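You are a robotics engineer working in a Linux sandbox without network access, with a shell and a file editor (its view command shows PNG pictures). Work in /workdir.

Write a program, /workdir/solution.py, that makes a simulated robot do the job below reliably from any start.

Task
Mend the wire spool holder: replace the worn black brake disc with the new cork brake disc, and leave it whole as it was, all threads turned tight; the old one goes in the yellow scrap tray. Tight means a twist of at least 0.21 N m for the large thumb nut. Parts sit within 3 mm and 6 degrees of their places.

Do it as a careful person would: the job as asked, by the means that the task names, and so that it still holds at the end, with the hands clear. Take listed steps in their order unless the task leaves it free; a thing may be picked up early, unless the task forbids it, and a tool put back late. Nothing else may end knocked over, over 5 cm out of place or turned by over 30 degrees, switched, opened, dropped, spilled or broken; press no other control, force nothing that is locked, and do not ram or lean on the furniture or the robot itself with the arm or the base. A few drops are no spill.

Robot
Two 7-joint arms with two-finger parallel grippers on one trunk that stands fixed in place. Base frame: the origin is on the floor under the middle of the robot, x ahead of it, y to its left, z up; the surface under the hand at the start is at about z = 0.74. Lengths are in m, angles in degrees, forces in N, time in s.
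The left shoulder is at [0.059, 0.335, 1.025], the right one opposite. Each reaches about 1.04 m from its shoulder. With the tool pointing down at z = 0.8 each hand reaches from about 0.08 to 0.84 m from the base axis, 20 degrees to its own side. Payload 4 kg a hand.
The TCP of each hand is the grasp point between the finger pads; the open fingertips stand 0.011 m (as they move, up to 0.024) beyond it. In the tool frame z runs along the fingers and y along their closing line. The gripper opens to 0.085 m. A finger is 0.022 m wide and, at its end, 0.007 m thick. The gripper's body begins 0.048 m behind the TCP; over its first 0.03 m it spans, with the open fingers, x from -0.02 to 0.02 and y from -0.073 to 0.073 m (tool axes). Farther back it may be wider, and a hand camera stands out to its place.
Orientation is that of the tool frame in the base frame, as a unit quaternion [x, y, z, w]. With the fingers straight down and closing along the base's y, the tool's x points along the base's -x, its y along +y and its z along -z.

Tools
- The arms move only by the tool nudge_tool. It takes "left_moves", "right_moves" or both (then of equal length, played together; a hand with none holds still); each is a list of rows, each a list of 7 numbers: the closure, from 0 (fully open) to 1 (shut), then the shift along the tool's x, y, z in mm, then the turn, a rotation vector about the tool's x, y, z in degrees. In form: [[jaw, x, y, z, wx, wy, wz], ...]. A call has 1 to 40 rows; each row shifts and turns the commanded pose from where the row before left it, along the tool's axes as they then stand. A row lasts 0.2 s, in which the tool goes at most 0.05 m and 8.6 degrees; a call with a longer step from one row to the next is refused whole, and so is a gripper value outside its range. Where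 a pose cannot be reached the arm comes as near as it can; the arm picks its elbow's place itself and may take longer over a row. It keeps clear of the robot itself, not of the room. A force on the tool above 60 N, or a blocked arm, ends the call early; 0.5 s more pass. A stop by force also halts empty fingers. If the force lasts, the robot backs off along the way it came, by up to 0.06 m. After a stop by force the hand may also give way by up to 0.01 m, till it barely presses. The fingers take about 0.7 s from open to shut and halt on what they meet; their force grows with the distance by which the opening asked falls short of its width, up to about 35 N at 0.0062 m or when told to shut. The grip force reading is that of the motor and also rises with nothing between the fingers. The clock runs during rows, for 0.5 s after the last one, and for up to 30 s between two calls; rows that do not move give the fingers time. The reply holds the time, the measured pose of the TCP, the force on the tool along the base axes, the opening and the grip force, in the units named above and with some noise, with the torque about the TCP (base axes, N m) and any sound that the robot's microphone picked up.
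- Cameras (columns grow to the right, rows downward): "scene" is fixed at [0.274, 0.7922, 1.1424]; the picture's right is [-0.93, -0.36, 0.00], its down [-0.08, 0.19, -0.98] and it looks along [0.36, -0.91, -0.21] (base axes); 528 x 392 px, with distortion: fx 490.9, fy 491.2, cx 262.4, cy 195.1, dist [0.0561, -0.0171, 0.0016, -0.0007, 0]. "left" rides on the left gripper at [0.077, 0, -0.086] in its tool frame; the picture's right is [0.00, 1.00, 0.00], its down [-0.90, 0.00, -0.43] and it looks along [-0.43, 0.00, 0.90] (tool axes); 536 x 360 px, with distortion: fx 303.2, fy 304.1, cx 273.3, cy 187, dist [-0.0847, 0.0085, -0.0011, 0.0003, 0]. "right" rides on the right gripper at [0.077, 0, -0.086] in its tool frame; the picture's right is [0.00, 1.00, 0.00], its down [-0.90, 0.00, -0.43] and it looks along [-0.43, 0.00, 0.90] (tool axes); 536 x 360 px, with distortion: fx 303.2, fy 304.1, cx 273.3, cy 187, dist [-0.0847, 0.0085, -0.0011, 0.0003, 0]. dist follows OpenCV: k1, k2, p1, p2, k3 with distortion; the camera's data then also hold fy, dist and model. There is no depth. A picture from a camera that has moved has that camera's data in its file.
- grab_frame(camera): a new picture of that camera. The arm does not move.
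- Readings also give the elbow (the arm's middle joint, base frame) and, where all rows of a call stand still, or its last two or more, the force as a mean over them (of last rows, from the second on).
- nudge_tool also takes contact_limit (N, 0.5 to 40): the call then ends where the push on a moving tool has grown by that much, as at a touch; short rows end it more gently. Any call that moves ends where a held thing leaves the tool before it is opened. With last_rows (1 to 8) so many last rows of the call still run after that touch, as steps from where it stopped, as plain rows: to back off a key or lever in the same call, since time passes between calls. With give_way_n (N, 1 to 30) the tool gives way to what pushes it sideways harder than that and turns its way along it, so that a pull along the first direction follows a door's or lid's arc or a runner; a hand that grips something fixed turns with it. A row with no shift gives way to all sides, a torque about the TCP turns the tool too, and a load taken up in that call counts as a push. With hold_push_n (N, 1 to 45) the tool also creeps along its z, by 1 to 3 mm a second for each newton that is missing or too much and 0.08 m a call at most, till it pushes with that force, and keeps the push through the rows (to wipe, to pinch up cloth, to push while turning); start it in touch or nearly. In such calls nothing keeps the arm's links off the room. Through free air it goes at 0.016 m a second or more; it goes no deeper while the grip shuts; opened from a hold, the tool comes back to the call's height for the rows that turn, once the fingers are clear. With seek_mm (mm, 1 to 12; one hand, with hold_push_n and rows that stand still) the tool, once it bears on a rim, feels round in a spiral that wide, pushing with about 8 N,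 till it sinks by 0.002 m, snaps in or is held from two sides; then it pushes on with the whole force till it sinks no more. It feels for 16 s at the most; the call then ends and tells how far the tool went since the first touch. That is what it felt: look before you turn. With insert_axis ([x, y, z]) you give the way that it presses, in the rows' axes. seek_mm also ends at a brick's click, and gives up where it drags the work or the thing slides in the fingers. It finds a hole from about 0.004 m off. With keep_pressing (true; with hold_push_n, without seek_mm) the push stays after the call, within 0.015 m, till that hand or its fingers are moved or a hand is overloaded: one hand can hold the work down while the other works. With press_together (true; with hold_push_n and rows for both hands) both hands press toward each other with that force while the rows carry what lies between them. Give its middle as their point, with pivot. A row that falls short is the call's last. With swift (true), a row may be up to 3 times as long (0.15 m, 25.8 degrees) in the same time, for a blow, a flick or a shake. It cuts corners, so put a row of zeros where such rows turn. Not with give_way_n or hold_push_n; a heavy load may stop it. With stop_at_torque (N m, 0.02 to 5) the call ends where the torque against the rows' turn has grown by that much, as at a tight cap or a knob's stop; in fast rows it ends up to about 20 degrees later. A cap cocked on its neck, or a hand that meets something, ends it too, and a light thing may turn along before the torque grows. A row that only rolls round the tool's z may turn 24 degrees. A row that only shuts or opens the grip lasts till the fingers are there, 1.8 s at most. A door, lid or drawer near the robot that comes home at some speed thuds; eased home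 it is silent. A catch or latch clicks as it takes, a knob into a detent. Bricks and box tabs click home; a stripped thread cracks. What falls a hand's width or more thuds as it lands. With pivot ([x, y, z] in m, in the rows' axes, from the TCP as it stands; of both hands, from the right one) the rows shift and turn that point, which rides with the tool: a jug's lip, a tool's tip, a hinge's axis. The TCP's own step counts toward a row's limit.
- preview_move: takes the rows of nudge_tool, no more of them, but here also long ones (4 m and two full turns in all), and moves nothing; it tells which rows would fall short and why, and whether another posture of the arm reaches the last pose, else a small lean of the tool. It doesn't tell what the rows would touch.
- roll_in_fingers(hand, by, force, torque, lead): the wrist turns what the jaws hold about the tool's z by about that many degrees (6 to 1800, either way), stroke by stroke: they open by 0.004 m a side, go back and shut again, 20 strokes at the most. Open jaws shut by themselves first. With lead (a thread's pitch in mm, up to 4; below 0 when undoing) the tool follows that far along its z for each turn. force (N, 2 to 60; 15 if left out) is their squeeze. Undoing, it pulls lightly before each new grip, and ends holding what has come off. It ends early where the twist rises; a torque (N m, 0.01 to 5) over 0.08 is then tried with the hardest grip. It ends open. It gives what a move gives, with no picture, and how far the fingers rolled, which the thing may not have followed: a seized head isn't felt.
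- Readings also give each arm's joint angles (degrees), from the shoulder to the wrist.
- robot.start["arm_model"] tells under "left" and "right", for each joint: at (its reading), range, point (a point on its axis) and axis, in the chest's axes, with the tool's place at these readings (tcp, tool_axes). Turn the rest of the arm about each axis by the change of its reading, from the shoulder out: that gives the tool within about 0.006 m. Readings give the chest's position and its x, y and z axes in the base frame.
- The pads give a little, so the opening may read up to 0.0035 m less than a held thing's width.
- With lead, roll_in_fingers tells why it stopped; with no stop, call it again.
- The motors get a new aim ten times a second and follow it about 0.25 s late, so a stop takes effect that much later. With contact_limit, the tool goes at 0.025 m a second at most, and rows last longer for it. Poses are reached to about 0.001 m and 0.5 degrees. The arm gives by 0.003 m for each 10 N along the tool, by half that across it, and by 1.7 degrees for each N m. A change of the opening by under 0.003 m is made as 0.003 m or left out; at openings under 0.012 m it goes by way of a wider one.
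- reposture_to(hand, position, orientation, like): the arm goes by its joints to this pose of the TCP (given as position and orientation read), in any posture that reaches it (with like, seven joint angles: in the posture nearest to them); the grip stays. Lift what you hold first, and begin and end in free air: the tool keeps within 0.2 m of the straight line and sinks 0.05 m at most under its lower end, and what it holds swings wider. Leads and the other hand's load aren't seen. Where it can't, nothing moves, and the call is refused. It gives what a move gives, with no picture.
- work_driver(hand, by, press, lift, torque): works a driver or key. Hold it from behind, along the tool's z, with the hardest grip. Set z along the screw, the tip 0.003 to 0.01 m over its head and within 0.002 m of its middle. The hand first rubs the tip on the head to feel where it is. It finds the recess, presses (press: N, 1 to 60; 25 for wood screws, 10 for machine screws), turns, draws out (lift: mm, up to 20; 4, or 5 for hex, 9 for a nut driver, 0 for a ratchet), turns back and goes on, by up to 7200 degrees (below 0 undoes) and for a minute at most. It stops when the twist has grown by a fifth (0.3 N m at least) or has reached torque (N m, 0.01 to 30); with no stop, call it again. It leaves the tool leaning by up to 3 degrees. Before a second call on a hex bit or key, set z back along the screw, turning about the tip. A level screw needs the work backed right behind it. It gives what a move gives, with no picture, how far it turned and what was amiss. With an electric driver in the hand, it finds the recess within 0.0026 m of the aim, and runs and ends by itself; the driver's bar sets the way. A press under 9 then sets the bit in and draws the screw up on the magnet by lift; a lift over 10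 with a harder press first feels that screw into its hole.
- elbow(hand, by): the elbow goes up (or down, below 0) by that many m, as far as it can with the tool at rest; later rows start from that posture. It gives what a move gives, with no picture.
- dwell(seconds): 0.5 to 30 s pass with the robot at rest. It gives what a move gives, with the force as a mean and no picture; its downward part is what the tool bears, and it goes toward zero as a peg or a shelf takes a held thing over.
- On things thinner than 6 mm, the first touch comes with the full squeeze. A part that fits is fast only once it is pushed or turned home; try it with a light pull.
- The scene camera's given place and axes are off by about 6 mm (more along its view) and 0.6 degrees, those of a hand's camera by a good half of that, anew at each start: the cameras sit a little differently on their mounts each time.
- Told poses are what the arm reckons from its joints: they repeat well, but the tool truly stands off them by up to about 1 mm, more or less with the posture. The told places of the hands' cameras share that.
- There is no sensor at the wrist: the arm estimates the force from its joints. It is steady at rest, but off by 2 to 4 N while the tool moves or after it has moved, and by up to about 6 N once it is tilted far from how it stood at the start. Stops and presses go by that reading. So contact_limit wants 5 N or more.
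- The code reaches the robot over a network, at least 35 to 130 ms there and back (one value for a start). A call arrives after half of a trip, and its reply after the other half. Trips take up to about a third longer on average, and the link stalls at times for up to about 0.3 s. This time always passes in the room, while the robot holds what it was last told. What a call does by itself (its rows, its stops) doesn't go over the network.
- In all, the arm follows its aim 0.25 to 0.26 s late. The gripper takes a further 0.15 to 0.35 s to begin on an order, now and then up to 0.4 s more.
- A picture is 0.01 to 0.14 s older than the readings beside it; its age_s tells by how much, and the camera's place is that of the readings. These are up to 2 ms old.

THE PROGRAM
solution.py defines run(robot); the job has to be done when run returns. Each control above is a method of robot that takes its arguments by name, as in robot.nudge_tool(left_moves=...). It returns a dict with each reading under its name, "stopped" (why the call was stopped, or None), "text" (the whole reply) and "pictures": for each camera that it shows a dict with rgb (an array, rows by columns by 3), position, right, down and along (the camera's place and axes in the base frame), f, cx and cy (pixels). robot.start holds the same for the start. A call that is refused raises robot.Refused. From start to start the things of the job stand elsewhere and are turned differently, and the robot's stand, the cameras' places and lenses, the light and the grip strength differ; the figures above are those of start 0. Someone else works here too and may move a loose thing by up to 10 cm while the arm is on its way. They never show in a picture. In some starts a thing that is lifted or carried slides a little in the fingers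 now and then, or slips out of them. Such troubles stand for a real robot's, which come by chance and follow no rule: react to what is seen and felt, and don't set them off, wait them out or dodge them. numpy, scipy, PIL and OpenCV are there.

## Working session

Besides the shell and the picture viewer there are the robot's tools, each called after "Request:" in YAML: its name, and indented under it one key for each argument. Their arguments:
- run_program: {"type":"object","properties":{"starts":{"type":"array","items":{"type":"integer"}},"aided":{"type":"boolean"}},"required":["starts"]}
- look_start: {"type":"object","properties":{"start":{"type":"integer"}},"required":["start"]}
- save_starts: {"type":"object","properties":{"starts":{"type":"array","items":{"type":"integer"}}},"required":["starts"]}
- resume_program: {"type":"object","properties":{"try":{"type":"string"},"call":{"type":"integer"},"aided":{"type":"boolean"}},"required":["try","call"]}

Start 0 reads:
clock: 0.0
left_position: [0.4168, 0.195, 1.1374]
left_orientation: [-0.001, 1.0, 0.001, 0.0]
left_force: [-0.1, -0.1, 0.1]
left_wrist_torque: [0.01, -0.01, 0.0]
left_gripper_width: 0.0853
left_gripper_force: 0.0
left_joint angles: [-7.3, 11.9, -35.9, 78.7, 7.0, 91.6, 152.1]
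left_elbow: [0.1419, 0.347, 1.4368]
right_position: [0.3664, -0.0869, 1.1839]
right_orientation: [0.001, 1.0, 0.0, 0.001]
right_force: [-0.1, -0.1, 0.1]
right_wrist_torque: [0.01, -0.03, -0.01]
right_gripper_width: 0.0853
right_gripper_force: 0.0
right_joint angles: [37.9, 11.2, -0.5, 68.6, 0.1, 100.1, 141.6]
right_elbow: [0.128, -0.2839, 1.4382]
chest position: [0.0002, -0.0, 1.0248]
chest axes: [[1.0, 0.0, 0.0], [0.0, 1.0, 0.0], [0.0, 0.0, 1.0]]
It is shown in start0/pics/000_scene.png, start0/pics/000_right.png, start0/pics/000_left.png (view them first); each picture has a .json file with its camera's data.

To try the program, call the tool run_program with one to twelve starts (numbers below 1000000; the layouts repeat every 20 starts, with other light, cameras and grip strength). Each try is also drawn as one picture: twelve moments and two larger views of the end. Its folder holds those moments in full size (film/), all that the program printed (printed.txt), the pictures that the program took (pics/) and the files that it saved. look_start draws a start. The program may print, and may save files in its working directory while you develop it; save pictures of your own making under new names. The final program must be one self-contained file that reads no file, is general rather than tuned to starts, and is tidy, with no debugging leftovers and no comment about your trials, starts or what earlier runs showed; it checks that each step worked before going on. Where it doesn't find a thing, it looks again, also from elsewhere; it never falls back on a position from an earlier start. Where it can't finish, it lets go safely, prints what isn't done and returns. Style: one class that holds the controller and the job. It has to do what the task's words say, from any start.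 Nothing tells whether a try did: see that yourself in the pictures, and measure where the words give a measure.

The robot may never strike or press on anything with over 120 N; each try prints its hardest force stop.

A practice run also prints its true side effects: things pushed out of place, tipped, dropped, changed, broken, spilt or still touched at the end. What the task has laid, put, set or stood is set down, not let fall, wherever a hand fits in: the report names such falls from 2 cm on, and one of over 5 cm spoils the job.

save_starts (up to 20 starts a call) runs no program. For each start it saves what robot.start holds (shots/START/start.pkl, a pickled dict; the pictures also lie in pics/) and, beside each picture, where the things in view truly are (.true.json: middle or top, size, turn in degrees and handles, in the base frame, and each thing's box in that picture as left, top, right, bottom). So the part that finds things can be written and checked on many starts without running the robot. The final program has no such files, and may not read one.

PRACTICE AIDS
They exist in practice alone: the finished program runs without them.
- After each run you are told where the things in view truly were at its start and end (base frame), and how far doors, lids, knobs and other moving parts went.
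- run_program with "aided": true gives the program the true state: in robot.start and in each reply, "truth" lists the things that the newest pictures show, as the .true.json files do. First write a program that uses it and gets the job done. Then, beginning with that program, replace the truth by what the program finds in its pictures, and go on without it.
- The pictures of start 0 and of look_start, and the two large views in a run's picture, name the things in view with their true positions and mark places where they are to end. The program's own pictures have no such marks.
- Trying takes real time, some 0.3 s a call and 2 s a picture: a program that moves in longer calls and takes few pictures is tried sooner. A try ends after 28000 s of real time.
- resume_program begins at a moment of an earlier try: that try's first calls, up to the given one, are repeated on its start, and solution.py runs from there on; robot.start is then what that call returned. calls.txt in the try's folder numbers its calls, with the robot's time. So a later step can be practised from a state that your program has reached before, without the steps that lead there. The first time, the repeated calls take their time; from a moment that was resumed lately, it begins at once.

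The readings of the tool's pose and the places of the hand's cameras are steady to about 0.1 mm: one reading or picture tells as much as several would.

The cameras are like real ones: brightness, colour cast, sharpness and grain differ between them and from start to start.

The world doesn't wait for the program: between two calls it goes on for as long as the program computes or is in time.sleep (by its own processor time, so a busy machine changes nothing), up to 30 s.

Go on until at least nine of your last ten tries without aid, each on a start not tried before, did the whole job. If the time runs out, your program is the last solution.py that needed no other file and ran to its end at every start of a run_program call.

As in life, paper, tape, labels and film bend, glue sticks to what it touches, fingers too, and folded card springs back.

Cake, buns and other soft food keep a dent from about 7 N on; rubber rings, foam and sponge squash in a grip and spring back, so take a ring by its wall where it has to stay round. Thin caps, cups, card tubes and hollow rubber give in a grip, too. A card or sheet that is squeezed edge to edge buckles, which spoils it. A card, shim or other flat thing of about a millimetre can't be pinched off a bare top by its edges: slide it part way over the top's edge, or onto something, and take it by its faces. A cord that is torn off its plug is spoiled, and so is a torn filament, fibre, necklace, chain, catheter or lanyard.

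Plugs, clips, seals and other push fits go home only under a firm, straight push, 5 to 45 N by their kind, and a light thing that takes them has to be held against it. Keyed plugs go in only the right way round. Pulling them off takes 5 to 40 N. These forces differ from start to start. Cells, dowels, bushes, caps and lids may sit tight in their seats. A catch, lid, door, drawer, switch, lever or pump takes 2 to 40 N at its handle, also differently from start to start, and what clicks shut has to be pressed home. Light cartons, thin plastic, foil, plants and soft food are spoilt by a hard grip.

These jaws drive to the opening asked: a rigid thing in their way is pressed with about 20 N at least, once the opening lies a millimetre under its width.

```bash
cd /workdir; ls -laR . | head -50; cat start0/pics/*.json; nproc; free -g; python3 -c "import cv2, scipy, numpy; print(cv2.__version__, scipy.__version__, numpy.__version__)"
```

```text
.:
total 16
drwxr-xr-x  4 agent agent 4096 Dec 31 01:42 .
drwxr-xr-x 22 root  root  4096 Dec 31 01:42 ..
drwxr-xr-x  2 agent agent 4096 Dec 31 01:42 pics
drwxr-xr-x  3 agent agent 4096 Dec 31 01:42 start0

./pics:
total 8
drwxr-xr-x 2 agent agent 4096 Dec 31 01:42 .
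drwxr-xr-x 4 agent agent 4096 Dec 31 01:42 ..

./start0:
total 12
drwxr-xr-x 3 agent agent 4096 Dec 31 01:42 .
drwxr-xr-x 4 agent agent 4096 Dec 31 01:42 ..
drwxr-xr-x 2 agent agent 4096 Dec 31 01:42 pics

./start0/pics:
total 784
drwxr-xr-x 2 agent agent   4096 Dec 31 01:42 .
drwxr-xr-x 3 agent agent   4096 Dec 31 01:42 ..
-rw-r--r-- 1 agent agent    271 Jan  1  1970 000_left.json
-rw-r--r-- 1 agent agent 250501 Jan  1  1970 000_left.png
-rw-r--r-- 1 agent agent    274 Jan  1  1970 000_right.json
-rw-r--r-- 1 agent agent 265683 Jan  1  1970 000_right.png
-rw-r--r-- 1 agent agent    276 Jan  1  1970 000_scene.json
-rw-r--r-- 1 agent agent 259708 Jan  1  1970 000_scene.png
{"position": [0.3398, 0.194, 1.223], "right": [-0.0018, 1.0, 0.0023], "down": [0.9024, 0.0006, 0.431], "along": [0.4309, 0.0029, -0.9024], "f": 303.2, "cx": 273.3, "cy": 187.0, "fy": 304.1, "dist": [-0.0847, 0.0085, -0.0011, 0.0003, 0], "model": "radial", "age_s": 0.023}{"position": [0.2894, -0.0869, 1.2705], "right": [0.0014, 1.0, 0.0017], "down": [0.9017, -0.002, 0.4324], "along": [0.4324, 0.0009, -0.9017], "f": 303.2, "cx": 273.3, "cy": 187.0, "fy": 304.1, "dist": [-0.0847, 0.0085, -0.0011, 0.0003, 0], "model": "radial", "age_s": 0.023}{"position": [0.274, 0.7922, 1.1424], "right": [-0.9316, -0.3636, 0.0], "down": [-0.0758, 0.1942, -0.978], "along": [0.3556, -0.9111, -0.2084], "f": 490.9, "cx": 262.4, "cy": 195.1, "fy": 491.2, "dist": [0.0561, -0.0171, 0.0016, -0.0007, 0], "model": "radial", "age_s": 0.048}2
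               total        used        free      shared  buff/cache   available
Mem:               3           0           3           0           0           3
Swap:              0           0           0
4.12.0 1.16.1 2.3.5
```

View /workdir/start0/pics/000_scene.png

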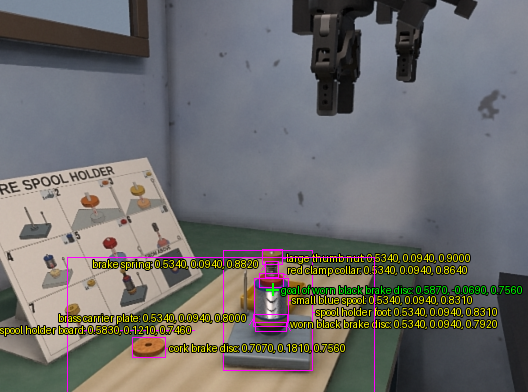

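View /workdir/start0/pics/000_right.png

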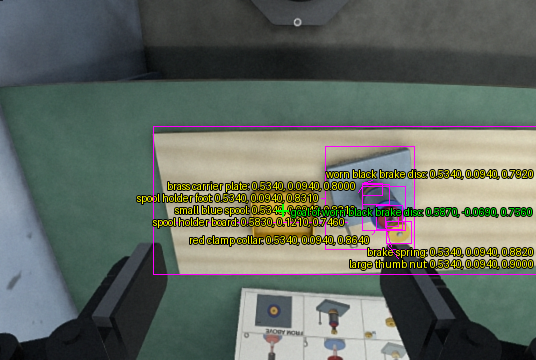

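View /workdir/start0/pics/000_left.png

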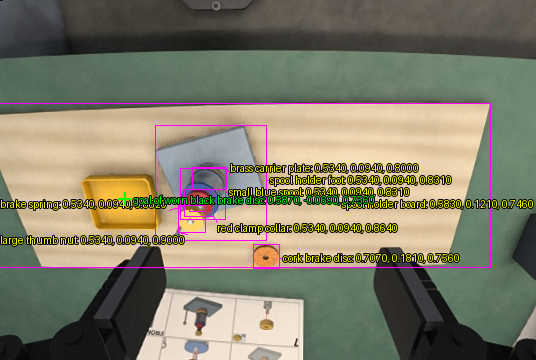

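Request:
save_starts:
  starts: [0,1,2,3,4,5,6,7,8,9,10,11]

```text
shots/0: start.pkl, pics/000_scene.true.json, pics/000_right.true.json, pics/000_left.true.json
shots/1: start.pkl, pics/000_scene.true.json, pics/000_right.true.json, pics/000_left.true.json
shots/2: start.pkl, pics/000_scene.true.json, pics/000_right.true.json, pics/000_left.true.json
shots/3: start.pkl, pics/000_scene.true.json, pics/000_right.true.json, pics/000_left.true.json
shots/4: start.pkl, pics/000_scene.true.json, pics/000_right.true.json, pics/000_left.true.json
shots/5: start.pkl, pics/000_scene.true.json, pics/000_right.true.json, pics/000_left.true.json
shots/6: start.pkl, pics/000_scene.true.json, pics/000_right.true.json, pics/000_left.true.json
shots/7: start.pkl, pics/000_scene.true.json, pics/000_right.true.json, pics/000_left.true.json
shots/8: start.pkl, pics/000_scene.true.json, pics/000_right.true.json, pics/000_left.true.json
shots/9: start.pkl, pics/000_scene.true.json, pics/000_right.true.json, pics/000_left.true.json
shots/10: start.pkl, pics/000_scene.true.json, pics/000_right.true.json, pics/000_left.true.json
shots/11: start.pkl, pics/000_scene.true.json, pics/000_right.true.json, pics/000_left.true.json
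```

```bash
cd /workdir; ls -R shots/0; cat shots/0/pics/000_scene.true.json; echo; python3 -c "
import pickle,pprint
d=pickle.load(open('shots/0/start.pkl','rb'))
for k,v in d.items():
    if k=='pictures':
        for c,p in v.items(): print(c,{a:(b if a!='rgb' else b.shape) for a,b in p.items()})
    else: print(k, v)
"
```

```text
shots/0:
pics
start.pkl

shots/0/pics:
000_left.json
000_left.png
000_left.true.json
000_right.json
000_right.png
000_right.true.json
000_scene.json
000_scene.png
000_scene.true.json
{"time_s": 0.0, "things": [{"name": "spool holder foot", "centre": [0.534, 0.094, 0.831], "size": [0.15, 0.13, 0.158], "yaw": -75.0, "tilt": 0, "foot_top_z": [0.752, 0.91], "box": [223, 250, 312, 370]}, {"name": "cork brake disc", "centre": [0.707, 0.181, 0.756], "size": [0.05, 0.05, 0.008], "yaw": -54.0, "tilt": 0, "foot_top_z": [0.752, 0.76], "box": [132, 337, 165, 357]}, {"name": "brass carrier plate", "centre": [0.534, 0.094, 0.8], "size": [0.054, 0.054, 0.009], "yaw": -75.0, "tilt": 0, "foot_top_z": [0.796, 0.805], "box": [253, 314, 287, 326]}, {"name": "small blue spool", "centre": [0.534, 0.094, 0.831], "size": [0.054, 0.054, 0.052], "yaw": -75.0, "tilt": 0, "foot_top_z": [0.805, 0.857], "box": [254, 278, 288, 322]}, {"name": "red clamp collar", "centre": [0.534, 0.094, 0.864], "size": [0.038, 0.038, 0.014], "yaw": -75.0, "tilt": 0, "foot_top_z": [0.857, 0.871], "box": [259, 273, 283, 287]}, {"name": "brake spring", "centre": [0.534, 0.094, 0.882], "size": [0.02, 0.02, 0.022], "yaw": -75.0, "tilt": 0, "foot_top_z": [0.871, 0.893], "box": [265, 261, 278, 277]}, {"name": "large thumb nut", "centre": [0.534, 0.094, 0.9], "size": [0.032, 0.032, 0.014], "yaw": -75.0, "tilt": 0, "foot_top_z": [0.893, 0.907], "box": [262, 249, 282, 264]}, {"name": "worn black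 brake disc", "centre": [0.534, 0.094, 0.792], "size": [0.05, 0.05, 0.008], "yaw": -75.0, "tilt": 0, "foot_top_z": [0.788, 0.796], "box": [255, 322, 286, 331]}, {"name": "scrap tray", "top": [0.587, -0.069, 0.756], "size": [0.114, 0.094], "yaw": -89.0}, {"name": "spool holder board", "centre": [0.583, 0.121, 0.746], "size": [0.84, 0.32, 0.012], "yaw": -89.0, "tilt": 0, "foot_top_z": [0.74, 0.752], "box": [67, 257, 374, 396]}]}
stopped None
text clock: 0.0
left_position: [0.4168, 0.195, 1.1374]
left_orientation: [-0.001, 1.0, 0.001, 0.0]
left_force: [-0.1, -0.1, 0.1]
left_wrist_torque: [0.01, -0.01, 0.0]
left_gripper_width: 0.0853
left_gripper_force: 0.0
left_joint angles: [-7.3, 11.9, -35.9, 78.7, 7.0, 91.6, 152.1]
left_elbow: [0.1419, 0.347, 1.4368]
right_position: [0.3664, -0.0869, 1.1839]
right_orientation: [0.001, 1.0, 0.0, 0.001]
right_force: [-0.1, -0.1, 0.1]
right_wrist_torque: [0.01, -0.03, -0.01]
right_gripper_width: 0.0853
right_gripper_force: 0.0
right_joint angles: [37.9, 11.2, -0.5, 68.6, 0.1, 100.1, 141.6]
right_elbow: [0.128, -0.2839, 1.4382]
chest position: [0.0002, -0.0, 1.0248]
chest axes: [[1.0, 0.0, 0.0], [0.0, 1.0, 0.0], [0.0, 0.0, 1.0]]
clock 0.0
left_position [0.4168, 0.195, 1.1374]
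left_orientation [-0.001, 1.0, 0.001, 0.0]
left_force [-0.1, -0.1, 0.1]
left_wrist_torque [0.01, -0.01, 0.0]
left_gripper_width 0.0853
left_gripper_force 0.0
left_joint angles [-7.3, 11.9, -35.9, 78.7, 7.0, 91.6, 152.1]
left_elbow [0.1419, 0.347, 1.4368]
right_position [0.3664, -0.0869, 1.1839]
right_orientation [0.001, 1.0, 0.0, 0.001]
right_force [-0.1, -0.1, 0.1]
right_wrist_torque [0.01, -0.03, -0.01]
right_gripper_width 0.0853
right_gripper_force 0.0
right_joint angles [37.9, 11.2, -0.5, 68.6, 0.1, 100.1, 141.6]
right_elbow [0.128, -0.2839, 1.4382]
chest position [0.0002, -0.0, 1.0248]
chest axes [[1.0, 0.0, 0.0], [0.0, 1.0, 0.0], [0.0, 0.0, 1.0]]
scene {'position': array([0.274 , 0.7922, 1.1424]), 'right': array([-0.9316, -0.3636,  0.    ]), 'down': array([-0.0758,  0.1942, -0.978 ]), 'along': array([ 0.3556, -0.9111, -0.2084]), 'f': 490.9, 'cx': 262.4, 'cy': 195.1, 'fy': 491.2, 'dist': array([ 0.0561, -0.0171,  0.0016, -0.0007,  0.    ]), 'model': 'radial', 'age_s': 0.048, 'rgb': (392, 528, 3)}
right {'position': array([ 0.2894, -0.0869,  1.2705]), 'right': array([0.0014, 1.    , 0.0017]), 'down': array([ 0.9017, -0.002 ,  0.4324]), 'along': array([ 4.324e-01,  9.000e-04, -9.017e-01]), 'f': 303.2, 'cx': 273.3, 'cy': 187.0, 'fy': 304.1, 'dist': array([-0.0847,  0.0085, -0.0011,  0.0003,  0.    ]), 'model': 'radial', 'age_s': 0.023, 'rgb': (360, 536, 3)}
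left {'position': array([0.3398, 0.194 , 1.223 ]), 'right': array([-0.0018,  1.    ,  0.0023]), 'down': array([9.024e-01, 6.000e-04, 4.310e-01]), 'along': array([ 0.4309,  0.0029, -0.9024]), 'f': 303.2, 'cx': 273.3, 'cy': 187.0, 'fy': 304.1, 'dist': array([-0.0847,  0.0085, -0.0011,  0.0003,  0.    ]), 'model': 'radial', 'age_s': 0.023, 'rgb': (360, 536, 3)}
arm_model {'left': {'at': [-7.34, 11.94, -35.94, 78.66, 7.03, 91.63, 152.07], 'range': [[-175.0, 175.0], [-126.0, 126.0], [-175.0, 175.0], [2.0, 145.0], [-175.0, 175.0], [-117.0, 117.0], [-175.0, 175.0]], 'point': [[0.06, 0.33, -0.1284], [0.0593, 0.3353, 0.0], [0.1017, 0.3472, 0.2058], [0.1419, 0.3472, 0.4124], [0.3232, 0.2444, 0.4191], [0.4168, 0.1949, 0.422], [0.4167, 0.1949, 0.2546]], 'axis': [[0.0, 0.0, -1.0], [-0.1277, 0.9918, 0.0], [0.2052, 0.0264, 0.9784], [0.4661, 0.8764, -0.1214], [0.8842, -0.4663, 0.0281], [0.4665, 0.8845, 0.0009], [0.0002, 0.0009, -1.0]], 'slides': [False, False, False, False, False, False, False], 'tcp': [0.4167, 0.195, 0.1125], 'tool_axes': [[-1.0, -0.0021, -0.0002], [-0.0021, 1.0, 0.0009], [0.0002, 0.0009, -1.0]]}, 'right': {'at': [37.91, 11.17, -0.46, 68.61, 0.13, 100.15, 141.59], 'range': [[-175.0, 175.0], [-126.0, 126.0], [-175.0, 175.0], [2.0, 145.0], [-175.0, 175.0], [-117.0, 117.0], [-175.0, 175.0]], 'point': [[0.06, -0.33, -0.1284], [0.0633, -0.3342, 0.0], [0.0994, -0.3142, 0.2064], [0.1276, -0.2842, 0.4128], [0.2845, -0.1519, 0.4498], [0.3661, -0.0871, 0.4686], [0.3663, -0.0869, 0.3011]], 'axis': [[0.0, 0.0, 1.0], [-0.6145, 0.789, 0.0], [-0.1528, -0.119, -0.9811], [-0.6207, 0.7841, 0.0016], [-0.7718, -0.6106, -0.1774], [-0.6203, 0.7843, -0.0007], [-0.0014, -0.0002, 1.0]], 'slides': [False, False, False, False, False, False, False], 'tcp': [0.3665, -0.0869, 0.1591], 'tool_axes':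 [[-1.0, 0.0011, -0.0014], [0.0011, 1.0, 0.0002], [0.0014, 0.0002, -1.0]]}}
```

```bash
cd /workdir; mkdir -p v; python3 -c "
from PIL import Image
for c in ['scene','left','right']:
    im=Image.open(f'shots/0/pics/000_{c}.png'); im.resize((im.width*3,im.height*3),Image.LANCZOS).save(f'v/{c}.png')
"
```

```text
(no output)
```

View /workdir/v/scene.png

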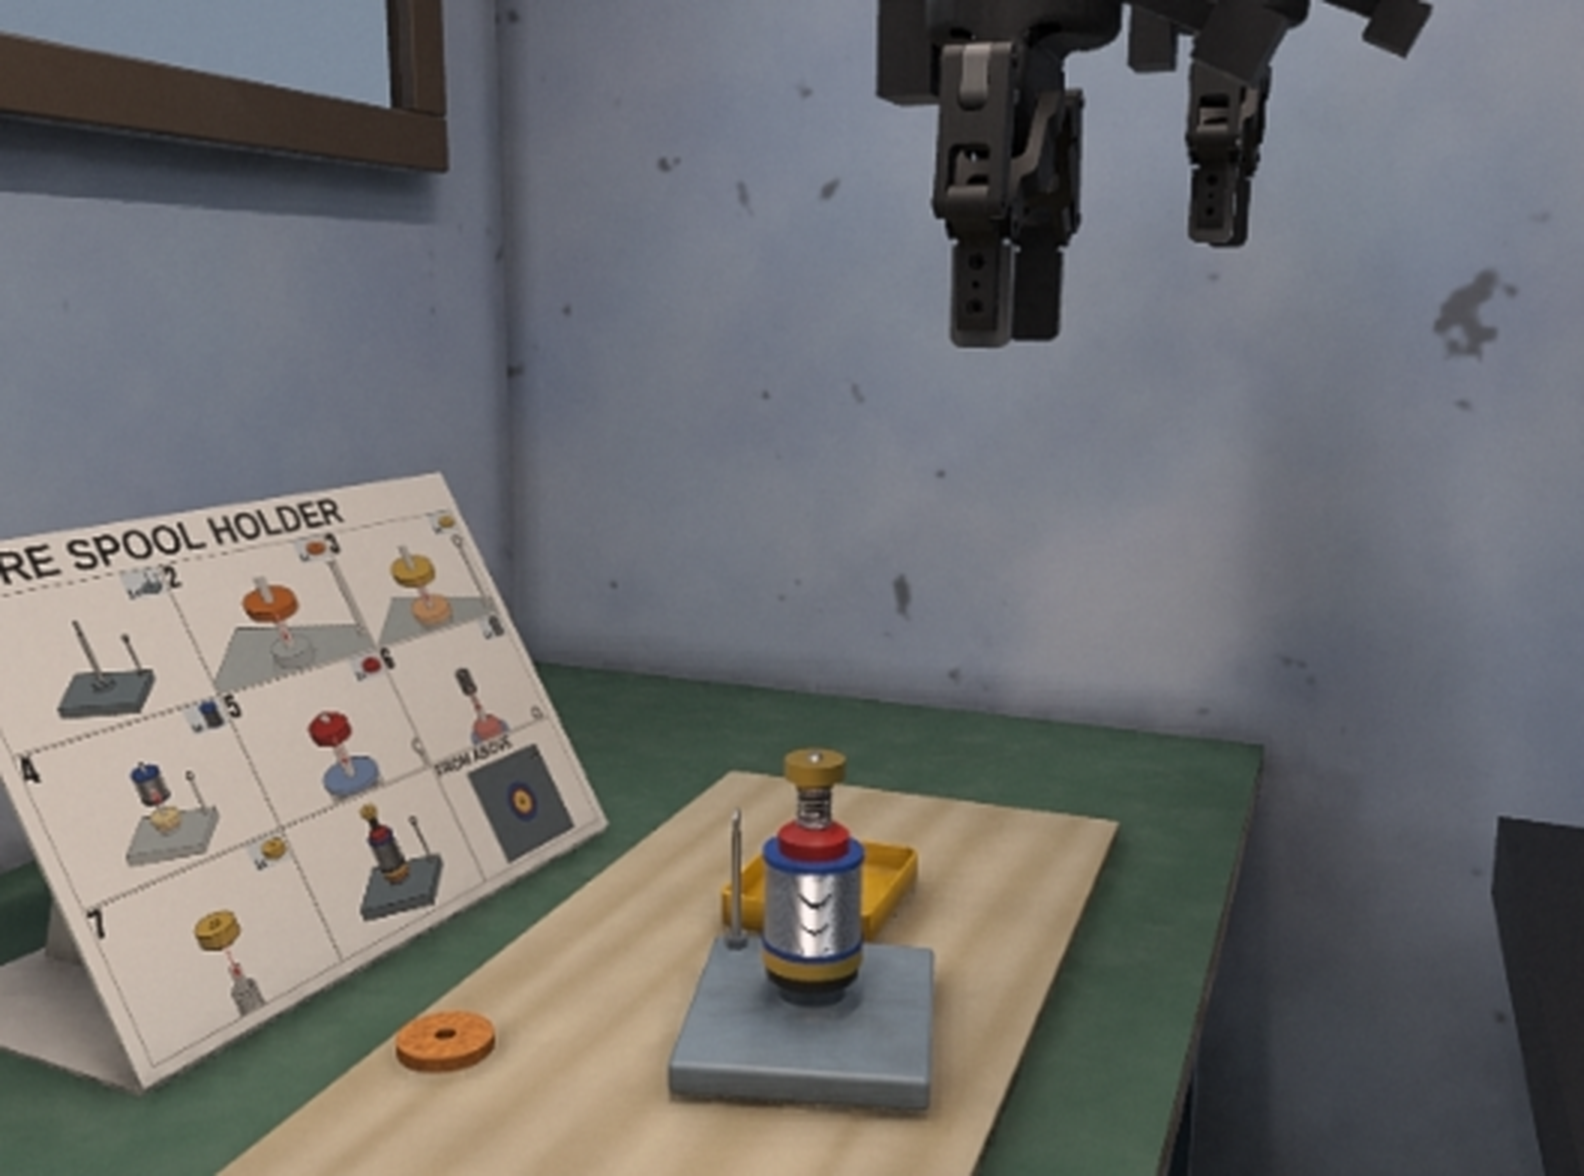

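View /workdir/v/left.png

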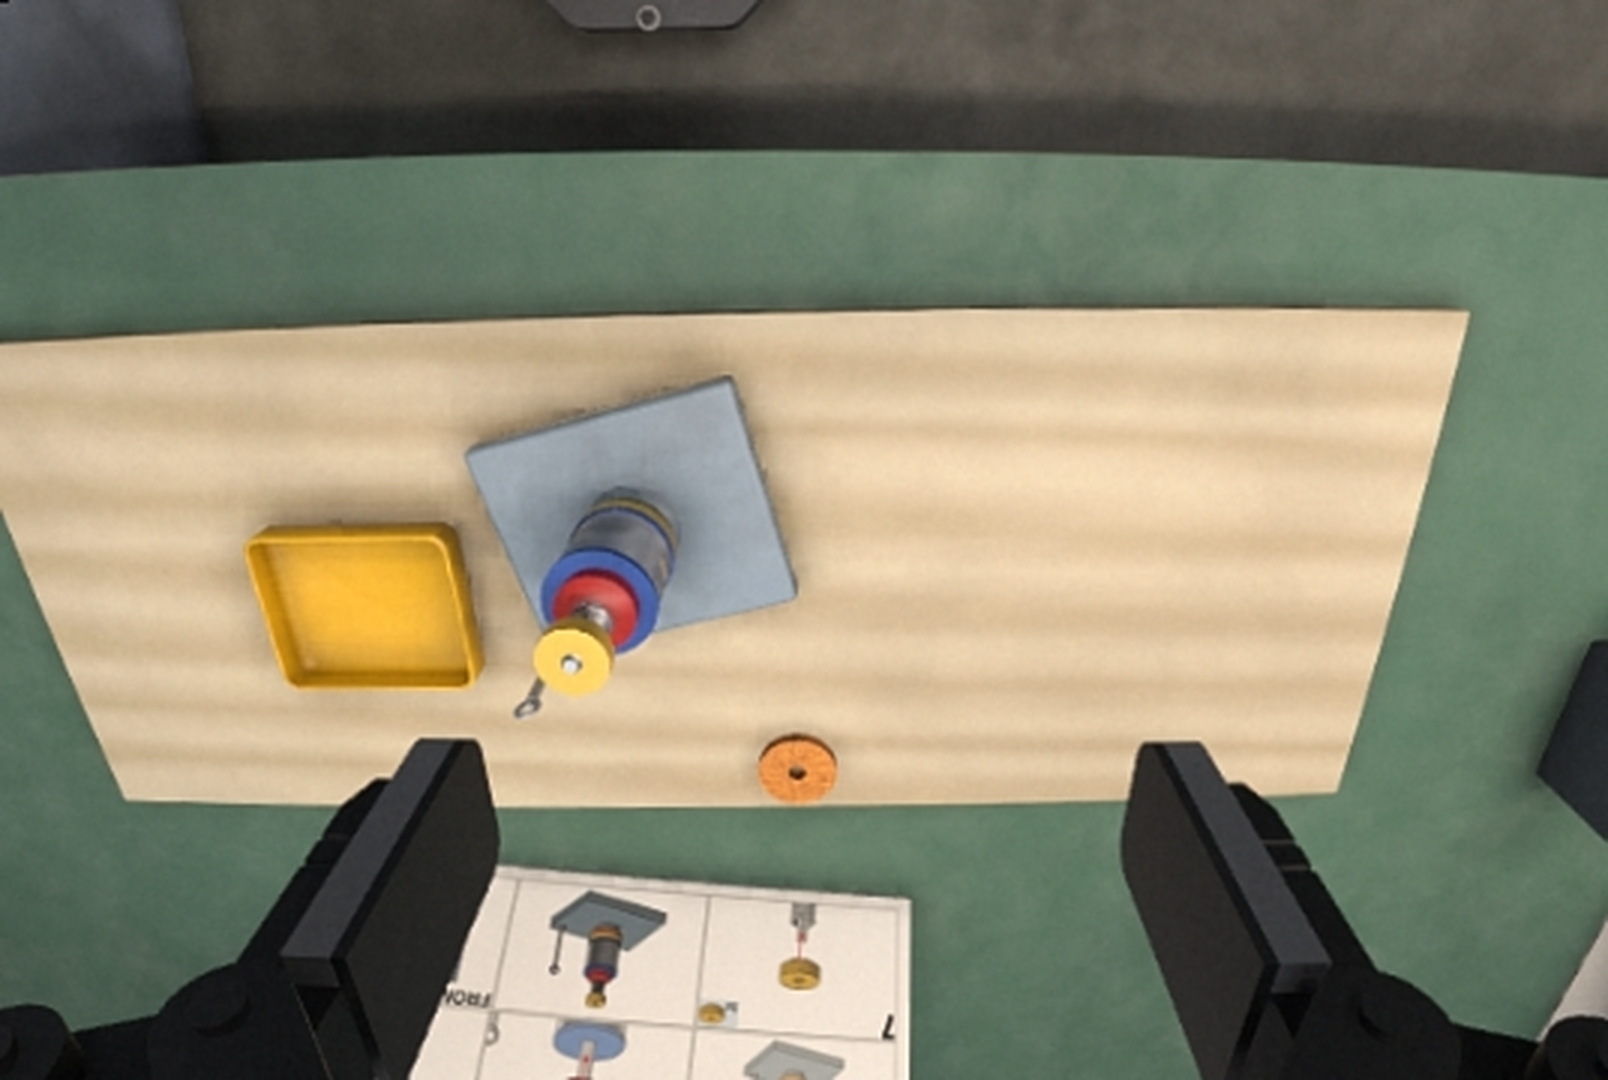

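Request:
save_starts:
  starts: [12,13,14,15,16,17,18,19,20,21,22,23]

```text
shots/12: start.pkl, pics/000_scene.true.json, pics/000_right.true.json, pics/000_left.true.json
shots/13: start.pkl, pics/000_scene.true.json, pics/000_right.true.json, pics/000_left.true.json
shots/14: start.pkl, pics/000_scene.true.json, pics/000_right.true.json, pics/000_left.true.json
shots/15: start.pkl, pics/000_scene.true.json, pics/000_right.true.json, pics/000_left.true.json
shots/16: start.pkl, pics/000_scene.true.json, pics/000_right.true.json, pics/000_left.true.json
shots/17: start.pkl, pics/000_scene.true.json, pics/000_right.true.json, pics/000_left.true.json
shots/18: start.pkl, pics/000_scene.true.json, pics/000_right.true.json, pics/000_left.true.json
shots/19: start.pkl, pics/000_scene.true.json, pics/000_right.true.json, pics/000_left.true.json
shots/20: start.pkl, pics/000_scene.true.json, pics/000_right.true.json, pics/000_left.true.json
shots/21: start.pkl, pics/000_scene.true.json, pics/000_right.true.json, pics/000_left.true.json
shots/22: start.pkl, pics/000_scene.true.json, pics/000_right.true.json, pics/000_left.true.json
shots/23: start.pkl, pics/000_scene.true.json, pics/000_right.true.json, pics/000_left.true.json
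```

```bash
cd /workdir; python3 -c "
import json,pickle,numpy as np
from PIL import Image
for s in range(24):
    T={}
    for c in ['scene','left','right']:
        try:
            for t in json.load(open(f'shots/{s}/pics/000_{c}.true.json'))['things']: T[t['name']]=t
        except Exception as e: print(e)
    d=pickle.load(open(f'shots/{s}/start.pkl','rb'))
    print('==',s,d['left_position'],d['right_position'],d['pictures']['scene']['position'], d['chest position'])
    for n,t in T.items(): print('   ',n,t.get('centre',t.get('top')),t['size'],t['yaw'],t.get('foot_top_z'))
" | head -150
python3 -c "
from PIL import Image
for k in range(3):
  W=Image.new('RGB',(536*3,392*4))
  for i in range(4):
    for j,c in enumerate(['scene','left','right']):
        W.paste(Image.open(f'/workdir/shots/{k*4+i}/pics/000_{c}.png'),(536*j,392*i))
  W.save(f'/workdir/v/m{k}.png')
"
```

```text
== 0 [0.4168, 0.195, 1.1374] [0.3664, -0.0869, 1.1839] [0.274  0.7922 1.1424] [0.0002, -0.0, 1.0248]
    spool holder foot [0.534, 0.094, 0.831] [0.15, 0.13, 0.158] -75.0 [0.752, 0.91]
    cork brake disc [0.707, 0.181, 0.756] [0.05, 0.05, 0.008] -54.0 [0.752, 0.76]
    brass carrier plate [0.534, 0.094, 0.8] [0.054, 0.054, 0.009] -75.0 [0.796, 0.805]
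    small blue spool [0.534, 0.094, 0.831] [0.054, 0.054, 0.052] -75.0 [0.805, 0.857]
    red clamp collar [0.534, 0.094, 0.864] [0.038, 0.038, 0.014] -75.0 [0.857, 0.871]
    brake spring [0.534, 0.094, 0.882] [0.02, 0.02, 0.022] -75.0 [0.871, 0.893]
    large thumb nut [0.534, 0.094, 0.9] [0.032, 0.032, 0.014] -75.0 [0.893, 0.907]
    worn black brake disc [0.534, 0.094, 0.792] [0.05, 0.05, 0.008] -75.0 [0.788, 0.796]
    scrap tray [0.587, -0.069, 0.756] [0.114, 0.094] -89.0 None
    spool holder board [0.583, 0.121, 0.746] [0.84, 0.32, 0.012] -89.0 [0.74, 0.752]
== 1 [0.414, 0.1998, 1.1027] [0.4309, -0.1597, 1.1478] [-0.1898  1.0106  1.1883] [-0.0, 0.0001, 1.0246]
    spool holder foot [0.502, 0.091, 0.831] [0.15, 0.13, 0.158] -115.0 [0.752, 0.91]
    cork brake disc [0.455, 0.331, 0.756] [0.05, 0.05, 0.008] -7.0 [0.752, 0.76]
    brass carrier plate [0.502, 0.091, 0.8] [0.054, 0.054, 0.009] -115.0 [0.796, 0.805]
    small blue spool [0.502, 0.091, 0.831] [0.054, 0.054, 0.052] -115.0 [0.805, 0.857]
    red clamp collar [0.502, 0.091, 0.864] [0.038, 0.038, 0.014] -115.0 [0.857, 0.871]
    brake spring [0.502, 0.091, 0.882] [0.02, 0.02, 0.022] -115.0 [0.871, 0.893]
    large thumb nut [0.502, 0.091, 0.9] [0.032, 0.032, 0.014] -115.0 [0.893, 0.907]
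    worn black brake disc [0.502, 0.091, 0.792] [0.05, 0.05, 0.008] -115.0 [0.788, 0.796]
    scrap tray [0.506, -0.109, 0.756] [0.114, 0.094] -92.0 None
    spool holder board [0.513, 0.081, 0.746] [0.84, 0.32, 0.012] -92.0 [0.74, 0.752]
    yellow scrap tray [0.506, -0.109, 0.764] [0.12, 0.1, 0.024] -92.0 [0.752, 0.776]
== 2 [0.3438, 0.153, 1.2] [0.3489, -0.1402, 1.1842] [0.2459 0.8384 1.1983] [-0.0, 0.0001, 1.0248]
    spool holder foot [0.551, 0.076, 0.831] [0.15, 0.13, 0.158] -116.0 [0.752, 0.91]
    cork brake disc [0.489, 0.253, 0.756] [0.05, 0.05, 0.008] -27.0 [0.752, 0.76]
    brass carrier plate [0.551, 0.076, 0.8] [0.054, 0.054, 0.009] -116.0 [0.796, 0.805]
    small blue spool [0.551, 0.076, 0.831] [0.054, 0.054, 0.052] -116.0 [0.805, 0.857]
    red clamp collar [0.551, 0.076, 0.864] [0.038, 0.038, 0.014] -116.0 [0.857, 0.871]
    brake spring [0.551, 0.076, 0.882] [0.02, 0.02, 0.022] -116.0 [0.871, 0.893]
    large thumb nut [0.551, 0.076, 0.9] [0.032, 0.032, 0.014] -116.0 [0.893, 0.907]
    worn black brake disc [0.551, 0.076, 0.792] [0.05, 0.05, 0.008] -116.0 [0.788, 0.796]
    scrap tray [0.595, -0.122, 0.756] [0.114, 0.094] -88.0 None
== 3 [0.4269, 0.171, 1.122] [0.3613, -0.1058, 1.1632] [0.1057 1.1762 1.2422] [-0.0002, 0.0, 1.0248]
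    spool holder foot [0.548, 0.069, 0.831] [0.15, 0.13, 0.158] -69.0 [0.752, 0.91]
    cork brake disc [0.433, 0.205, 0.756] [0.05, 0.05, 0.008] -114.0 [0.752, 0.76]
    brass carrier plate [0.548, 0.069, 0.8] [0.054, 0.054, 0.009] -69.0 [0.796, 0.805]
    small blue spool [0.548, 0.069, 0.831] [0.054, 0.054, 0.052] -69.0 [0.805, 0.857]
    red clamp collar [0.548, 0.069, 0.864] [0.038, 0.038, 0.014] -69.0 [0.857, 0.871]
    brake spring [0.548, 0.069, 0.882] [0.02, 0.02, 0.022] -69.0 [0.871, 0.893]
    large thumb nut [0.548, 0.069, 0.9] [0.032, 0.032, 0.014] -69.0 [0.893, 0.907]
    worn black brake disc [0.548, 0.069, 0.792] [0.05, 0.05, 0.008] -69.0 [0.788, 0.796]
    scrap tray [0.551, -0.128, 0.756] [0.114, 0.094] -89.0 None
    spool holder board [0.547, 0.062, 0.746] [0.84, 0.32, 0.012] -89.0 [0.74, 0.752]
    yellow scrap tray [0.551, -0.128, 0.764] [0.12, 0.1, 0.024] -89.0 [0.752, 0.776]
== 4 [0.3454, 0.1486, 1.1851] [0.42, -0.1879, 1.1262] [0.4609 0.8072 1.1488] [0.0001, -0.0001, 1.0247]
    spool holder foot [0.611, 0.056, 0.831] [0.15, 0.13, 0.158] -56.0 [0.752, 0.91]
    cork brake disc [0.634, 0.251, 0.756] [0.05, 0.05, 0.008] -108.0 [0.752, 0.76]
    brass carrier plate [0.611, 0.056, 0.8] [0.054, 0.054, 0.009] -56.0 [0.796, 0.805]
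    small blue spool [0.611, 0.056, 0.831] [0.054, 0.054, 0.052] -56.0 [0.805, 0.857]
    red clamp collar [0.611, 0.056, 0.864] [0.038, 0.038, 0.014] -56.0 [0.857, 0.871]
    brake spring [0.611, 0.056, 0.882] [0.02, 0.02, 0.022] -56.0 [0.871, 0.893]
    large thumb nut [0.611, 0.056, 0.9] [0.032, 0.032, 0.014] -56.0 [0.893, 0.907]
    worn black brake disc [0.611, 0.056, 0.792] [0.05, 0.05, 0.008] -56.0 [0.788, 0.796]
    scrap tray [0.588, -0.157, 0.756] [0.114, 0.094] -90.0 None
    yellow scrap tray [0.588, -0.157, 0.764] [0.12, 0.1, 0.024] -90.0 [0.752, 0.776]
== 5 [0.3676, 0.276, 1.1825] [0.3716, -0.0587, 1.1779] [-0.0019  1.1922  1.1522] [0.0001, 0.0, 1.0251]
    spool holder foot [0.464, 0.103, 0.831] [0.15, 0.13, 0.158] -78.0 [0.752, 0.91]
    cork brake disc [0.479, 0.3, 0.756] [0.05, 0.05, 0.008] 73.0 [0.752, 0.76]
    brass carrier plate [0.464, 0.103, 0.8] [0.054, 0.054, 0.009] -78.0 [0.796, 0.805]
    small blue spool [0.464, 0.103, 0.831] [0.054, 0.054, 0.052] -78.0 [0.805, 0.857]
    red clamp collar [0.464, 0.103, 0.864] [0.038, 0.038, 0.014] -78.0 [0.857, 0.871]
    brake spring [0.464, 0.103, 0.882] [0.02, 0.02, 0.022] -78.0 [0.871, 0.893]
    large thumb nut [0.464, 0.103, 0.9] [0.032, 0.032, 0.014] -78.0 [0.893, 0.907]
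    worn black brake disc [0.464, 0.103, 0.792] [0.05, 0.05, 0.008] -78.0 [0.788, 0.796]
    scrap tray [0.446, -0.078, 0.756] [0.114, 0.094] -95.0 None
    yellow scrap tray [0.446, -0.078, 0.764] [0.12, 0.1, 0.024] -95.0 [0.752, 0.776]
== 6 [0.3867, 0.2476, 1.1924] [0.4354, -0.1477, 1.1306] [0.3216 0.7933 1.1386] [-0.0001, -0.0001, 1.0248]
    spool holder foot [0.575, 0.091, 0.831] [0.15, 0.13, 0.158] -127.0 [0.752, 0.91]
    cork brake disc [0.548, 0.238, 0.756] [0.05, 0.05, 0.008] -110.0 [0.752, 0.76]
    brass carrier plate [0.575, 0.091, 0.8] [0.054, 0.054, 0.009] -127.0 [0.796, 0.805]
    small blue spool [0.575, 0.091, 0.831] [0.054, 0.054, 0.052] -127.0 [0.805, 0.857]
    red clamp collar [0.575, 0.091, 0.864] [0.038, 0.038, 0.014] -127.0 [0.857, 0.871]
    brake spring [0.575, 0.091, 0.882] [0.02, 0.02, 0.022] -127.0 [0.871, 0.893]
    large thumb nut [0.575, 0.091, 0.9] [0.032, 0.032, 0.014] -127.0 [0.893, 0.907]
    worn black brake disc [0.575, 0.091, 0.792] [0.05, 0.05, 0.008] -127.0 [0.788, 0.796]
    scrap tray [0.594, -0.124, 0.756] [0.114, 0.094] -92.0 None
    yellow scrap tray [0.594, -0.124, 0.764] [0.12, 0.1, 0.024] -92.0 [0.752, 0.776]
== 7 [0.4315, 0.3304, 1.1128] [0.3752, -0.0254, 1.0708] [0.1434 1.0794 1.4341] [-0.0, -0.0001, 1.0247]
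    spool holder foot [0.683, 0.238, 0.831] [0.15, 0.13, 0.158] -76.0 [0.752, 0.91]
    cork brake disc [0.531, 0.283, 0.756] [0.05, 0.05, 0.008] 51.0 [0.752, 0.76]
    brass carrier plate [0.683, 0.238, 0.8] [0.054, 0.054, 0.009] -76.0 [0.796, 0.805]
    small blue spool [0.683, 0.238, 0.831] [0.054, 0.054, 0.052] -76.0 [0.805, 0.857]
    red clamp collar [0.683, 0.238, 0.864] [0.038, 0.038, 0.014] -76.0 [0.857, 0.871]
    brake spring [0.683, 0.238, 0.882] [0.02, 0.02, 0.022] -76.0 [0.871, 0.893]
    large thumb nut [0.683, 0.238, 0.9] [0.032, 0.032, 0.014] -76.0 [0.893, 0.907]
    worn black brake disc [0.683, 0.238, 0.792] [0.05, 0.05, 0.008] -76.0 [0.788, 0.796]
    scrap tray [0.633, 0.015, 0.756] [0.114, 0.094] -87.0 None
    yellow scrap tray [0.633, 0.015, 0.764] [0.12, 0.1, 0.024] -87.0 [0.752, 0.776]
    spool holder board [0.621, 0.204, 0.746] [0.84, 0.32, 0.012] -87.0 [0.74, 0.752]
== 8 [0.4081, 0.2112, 1.1308] [0.4101, -0.2082, 1.141] [0.0056 0.8898 1.3308] [-0.0, -0.0001, 1.0248]
    spool holder foot [0.642, 0.02, 0.831] [0.15, 0.13, 0.158] -92.0 [0.752, 0.91]
    cork brake disc [0.759, -0.005, 0.756] [0.05, 0.05, 0.008] 34.0 [0.752, 0.76]
    brass carrier plate [0.642, 0.02, 0.8] [0.054, 0.054, 0.009] -92.0 [0.796, 0.805]
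    small blue spool [0.642, 0.02, 0.831] [0.054, 0.054, 0.052] -92.0 [0.805, 0.857]
    red clamp collar [0.642, 0.02, 0.864] [0.038, 0.038, 0.014] -92.0 [0.857, 0.871]
    brake spring [0.642, 0.02, 0.882] [0.02, 0.02, 0.022] -92.0 [0.871, 0.893]
    large thumb nut [0.642, 0.02, 0.9] [0.032, 0.032, 0.014] -92.0 [0.893, 0.907]
    worn black brake disc [0.642, 0.02, 0.792] [0.05, 0.05, 0.008] -92.0 [0.788, 0.796]
    scrap tray [0.685, -0.134, 0.756] [0.114, 0.094] -89.0 None
== 9 [0.3408, 0.1589, 1.197] [0.3649, -0.0906, 1.1585] [-0.1677  0.9953  1.3434] [-0.0, -0.0001, 1.0247]
    spool holder foot [0.454, 0.082, 0.831] [0.15, 0.13, 0.158] -92.0 [0.752, 0.91]
    cork brake disc [0.418, 0.317, 0.756] [0.05, 0.05, 0.008] 140.0 [0.752, 0.76]
    brass carrier plate [0.454, 0.082, 0.8] [0.054, 0.054, 0.009] -92.0 [0.796, 0.805]
    small blue spool [0.454, 0.082, 0.831] [0.054, 0.054, 0.052] -92.0 [0.805, 0.857]
    red clamp collar [0.454, 0.082, 0.864] [0.038, 0.038, 0.014] -92.0 [0.857, 0.871]
    brake spring [0.454, 0.082, 0.882] [0.02, 0.02, 0.022] -92.0 [0.871, 0.893]
    large thumb nut [0.454, 0.082, 0.9] [0.032, 0.032, 0.014] -92.0 [0.893, 0.907]
    worn black brake disc [0.454, 0.082, 0.792] [0.05, 0.05, 0.008] -92.0 [0.788, 0.796]
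    scrap tray [0.481, -0.12, 0.756] [0.114, 0.094] -89.0 None
    yellow scrap tray [0.481, -0.12, 0.764] [0.12, 0.1, 0.024] -89.0 [0.752, 0.776]
== 10 [0.4865, 0.3953, 1.1069] [0.4486, -0.1012, 1.1087] [-0.1642  1.5142  1.2144] [0.0001, 0.0001, 1.0249]
    spool holder foot [0.603, 0.153, 0.831] [0.15, 0.13, 0.158] -140.0 [0.752, 0.91]
    cork brake disc [0.541, 0.354, 0.756] [0.05, 0.05, 0.008] -161.0 [0.752, 0.76]
    brass carrier plate [0.603, 0.153, 0.8] [0.054, 0.054, 0.009] -140.0 [0.796, 0.805]
    small blue spool [0.603, 0.153, 0.831] [0.054, 0.054, 0.052] -140.0 [0.805, 0.857]
    red clamp collar [0.603, 0.153, 0.864] [0.038, 0.038, 0.014] -140.0 [0.857, 0.871]
    brake spring [0.603, 0.153, 0.882] [0.02, 0.02, 0.022] -140.0 [0.871, 0.893]
    large thumb nut [0.603, 0.153, 0.9] [0.032, 0.032, 0.014] -140.0 [0.893, 0.907]
    worn black brake disc [0.603, 0.153, 0.792] [0.05, 0.05, 0.008] -140.0 [0.788, 0.796]
    scrap tray [0.605, -0.049, 0.756] [0.114, 0.094] -90.0 None
    yellow scrap tray [0.605, -0.049, 0.764] [0.12, 0.1, 0.024] -90.0 [0.752, 0.776]
== 11 [0.346, 0.1476, 1.171] [0.407, -0.2138, 1.1066] [0.0648 0.9004 1.4108] [-0.0001, -0.0001, 1.0248]
    spool holder foot [0.627, 0.009, 0.831] [0.15, 0.13, 0.158] -69.0 [0.752, 0.91]
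    cork brake disc [0.731, 0.145, 0.756] [0.05, 0.05, 0.008] 92.0 [0.752, 0.76]
    brass carrier plate [0.627, 0.009, 0.8] [0.054, 0.054, 0.009] -69.0 [0.796, 0.805]
    small blue spool [0.627, 0.009, 0.831] [0.054, 0.054, 0.052] -69.0 [0.805, 0.857]
    red clamp collar [0.627, 0.009, 0.864] [0.038, 0.038, 0.014] -69.0 [0.857, 0.871]
    brake spring [0.627, 0.009, 0.882] [0.02, 0.02, 0.022] -69.0 [0.871, 0.893]
    large thumb nut [0.627, 0.009, 0.9] [0.032, 0.032, 0.014] -69.0 [0.893, 0.907]
    worn black brake disc [0.627, 0.009, 0.792] [0.05, 0.05, 0.008] -69.0 [0.788, 0.796]
    scrap tray [0.659, -0.184, 0.756] [0.114, 0.094] -89.0 None
    yellow scrap tray [0.659, -0.184, 0.764] [0.12, 0.1, 0.024] -89.0 [0.752, 0.776]
== 12 [0.4287, 0.3337, 1.0915] [0.37, -0.0648, 1.1861] [0.0243 1.5841 1.4949] [0.0002, 0.0001, 1.0246]
    spool holder foot [0.528, 0.17, 0.831] [0.15, 0.13, 0.158] -115.0 [0.752, 0.91]
    cork brake disc [0.563, 0.391, 0.756] [0.05, 0.05, 0.008] -125.0 [0.752, 0.76]
    brass carrier plate [0.528, 0.17, 0.8] [0.054, 0.054, 0.009] -115.0 [0.796, 0.805]
    small blue spool [0.528, 0.17, 0.831] [0.054, 0.054, 0.052] -115.0 [0.805, 0.857]
    red clamp collar [0.528, 0.17, 0.864] [0.038, 0.038, 0.014] -115.0 [0.857, 0.871]
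    brake spring [0.528, 0.17, 0.882] [0.02, 0.02, 0.022] -115.0 [0.871, 0.893]
    large thumb nut [0.528, 0.17, 0.9] [0.032, 0.032, 0.014] -115.0 [0.893, 0.907]
    worn black brake disc [0.528, 0.17, 0.792] [0.05, 0.05, 0.008] -115.0 [0.788, 0.796]
    scrap tray [0.561, -0.01, 0.756] [0.114, 0.094] -90.0 None
    spool holder board [0.562, 0.18, 0.746] [0.84, 0.32, 0.012] -90.0 [0.74, 0.752]
== 13 [0.4142, 0.2003, 1.1648] [0.3562, -0.1216, 1.1738] [-0.1065  1.075   1.2428] [0.0001, 0.0, 1.0247]
    spool holder foot [0.657, 0.098, 0.831] [0.15, 0.13, 0.158] -74.0 [0.752, 0.91]
    cork brake disc [0.609, 0.369, 0.756] [0.05, 0.05, 0.008] -67.0 [0.752, 0.76]
    brass carrier plate [0.657, 0.098, 0.8] [0.054, 0.054, 0.009] -74.0 [0.796, 0.805]
    small blue spool [0.657, 0.098, 0.831] [0.054, 0.054, 0.052] -74.0 [0.805, 0.857]
    red clamp collar [0.657, 0.098, 0.864] [0.038, 0.038, 0.014] -74.0 [0.857, 0.871]Exception ignored on flushing sys.stdout:
BrokenPipeError: [Errno 32] Broken pipe
```

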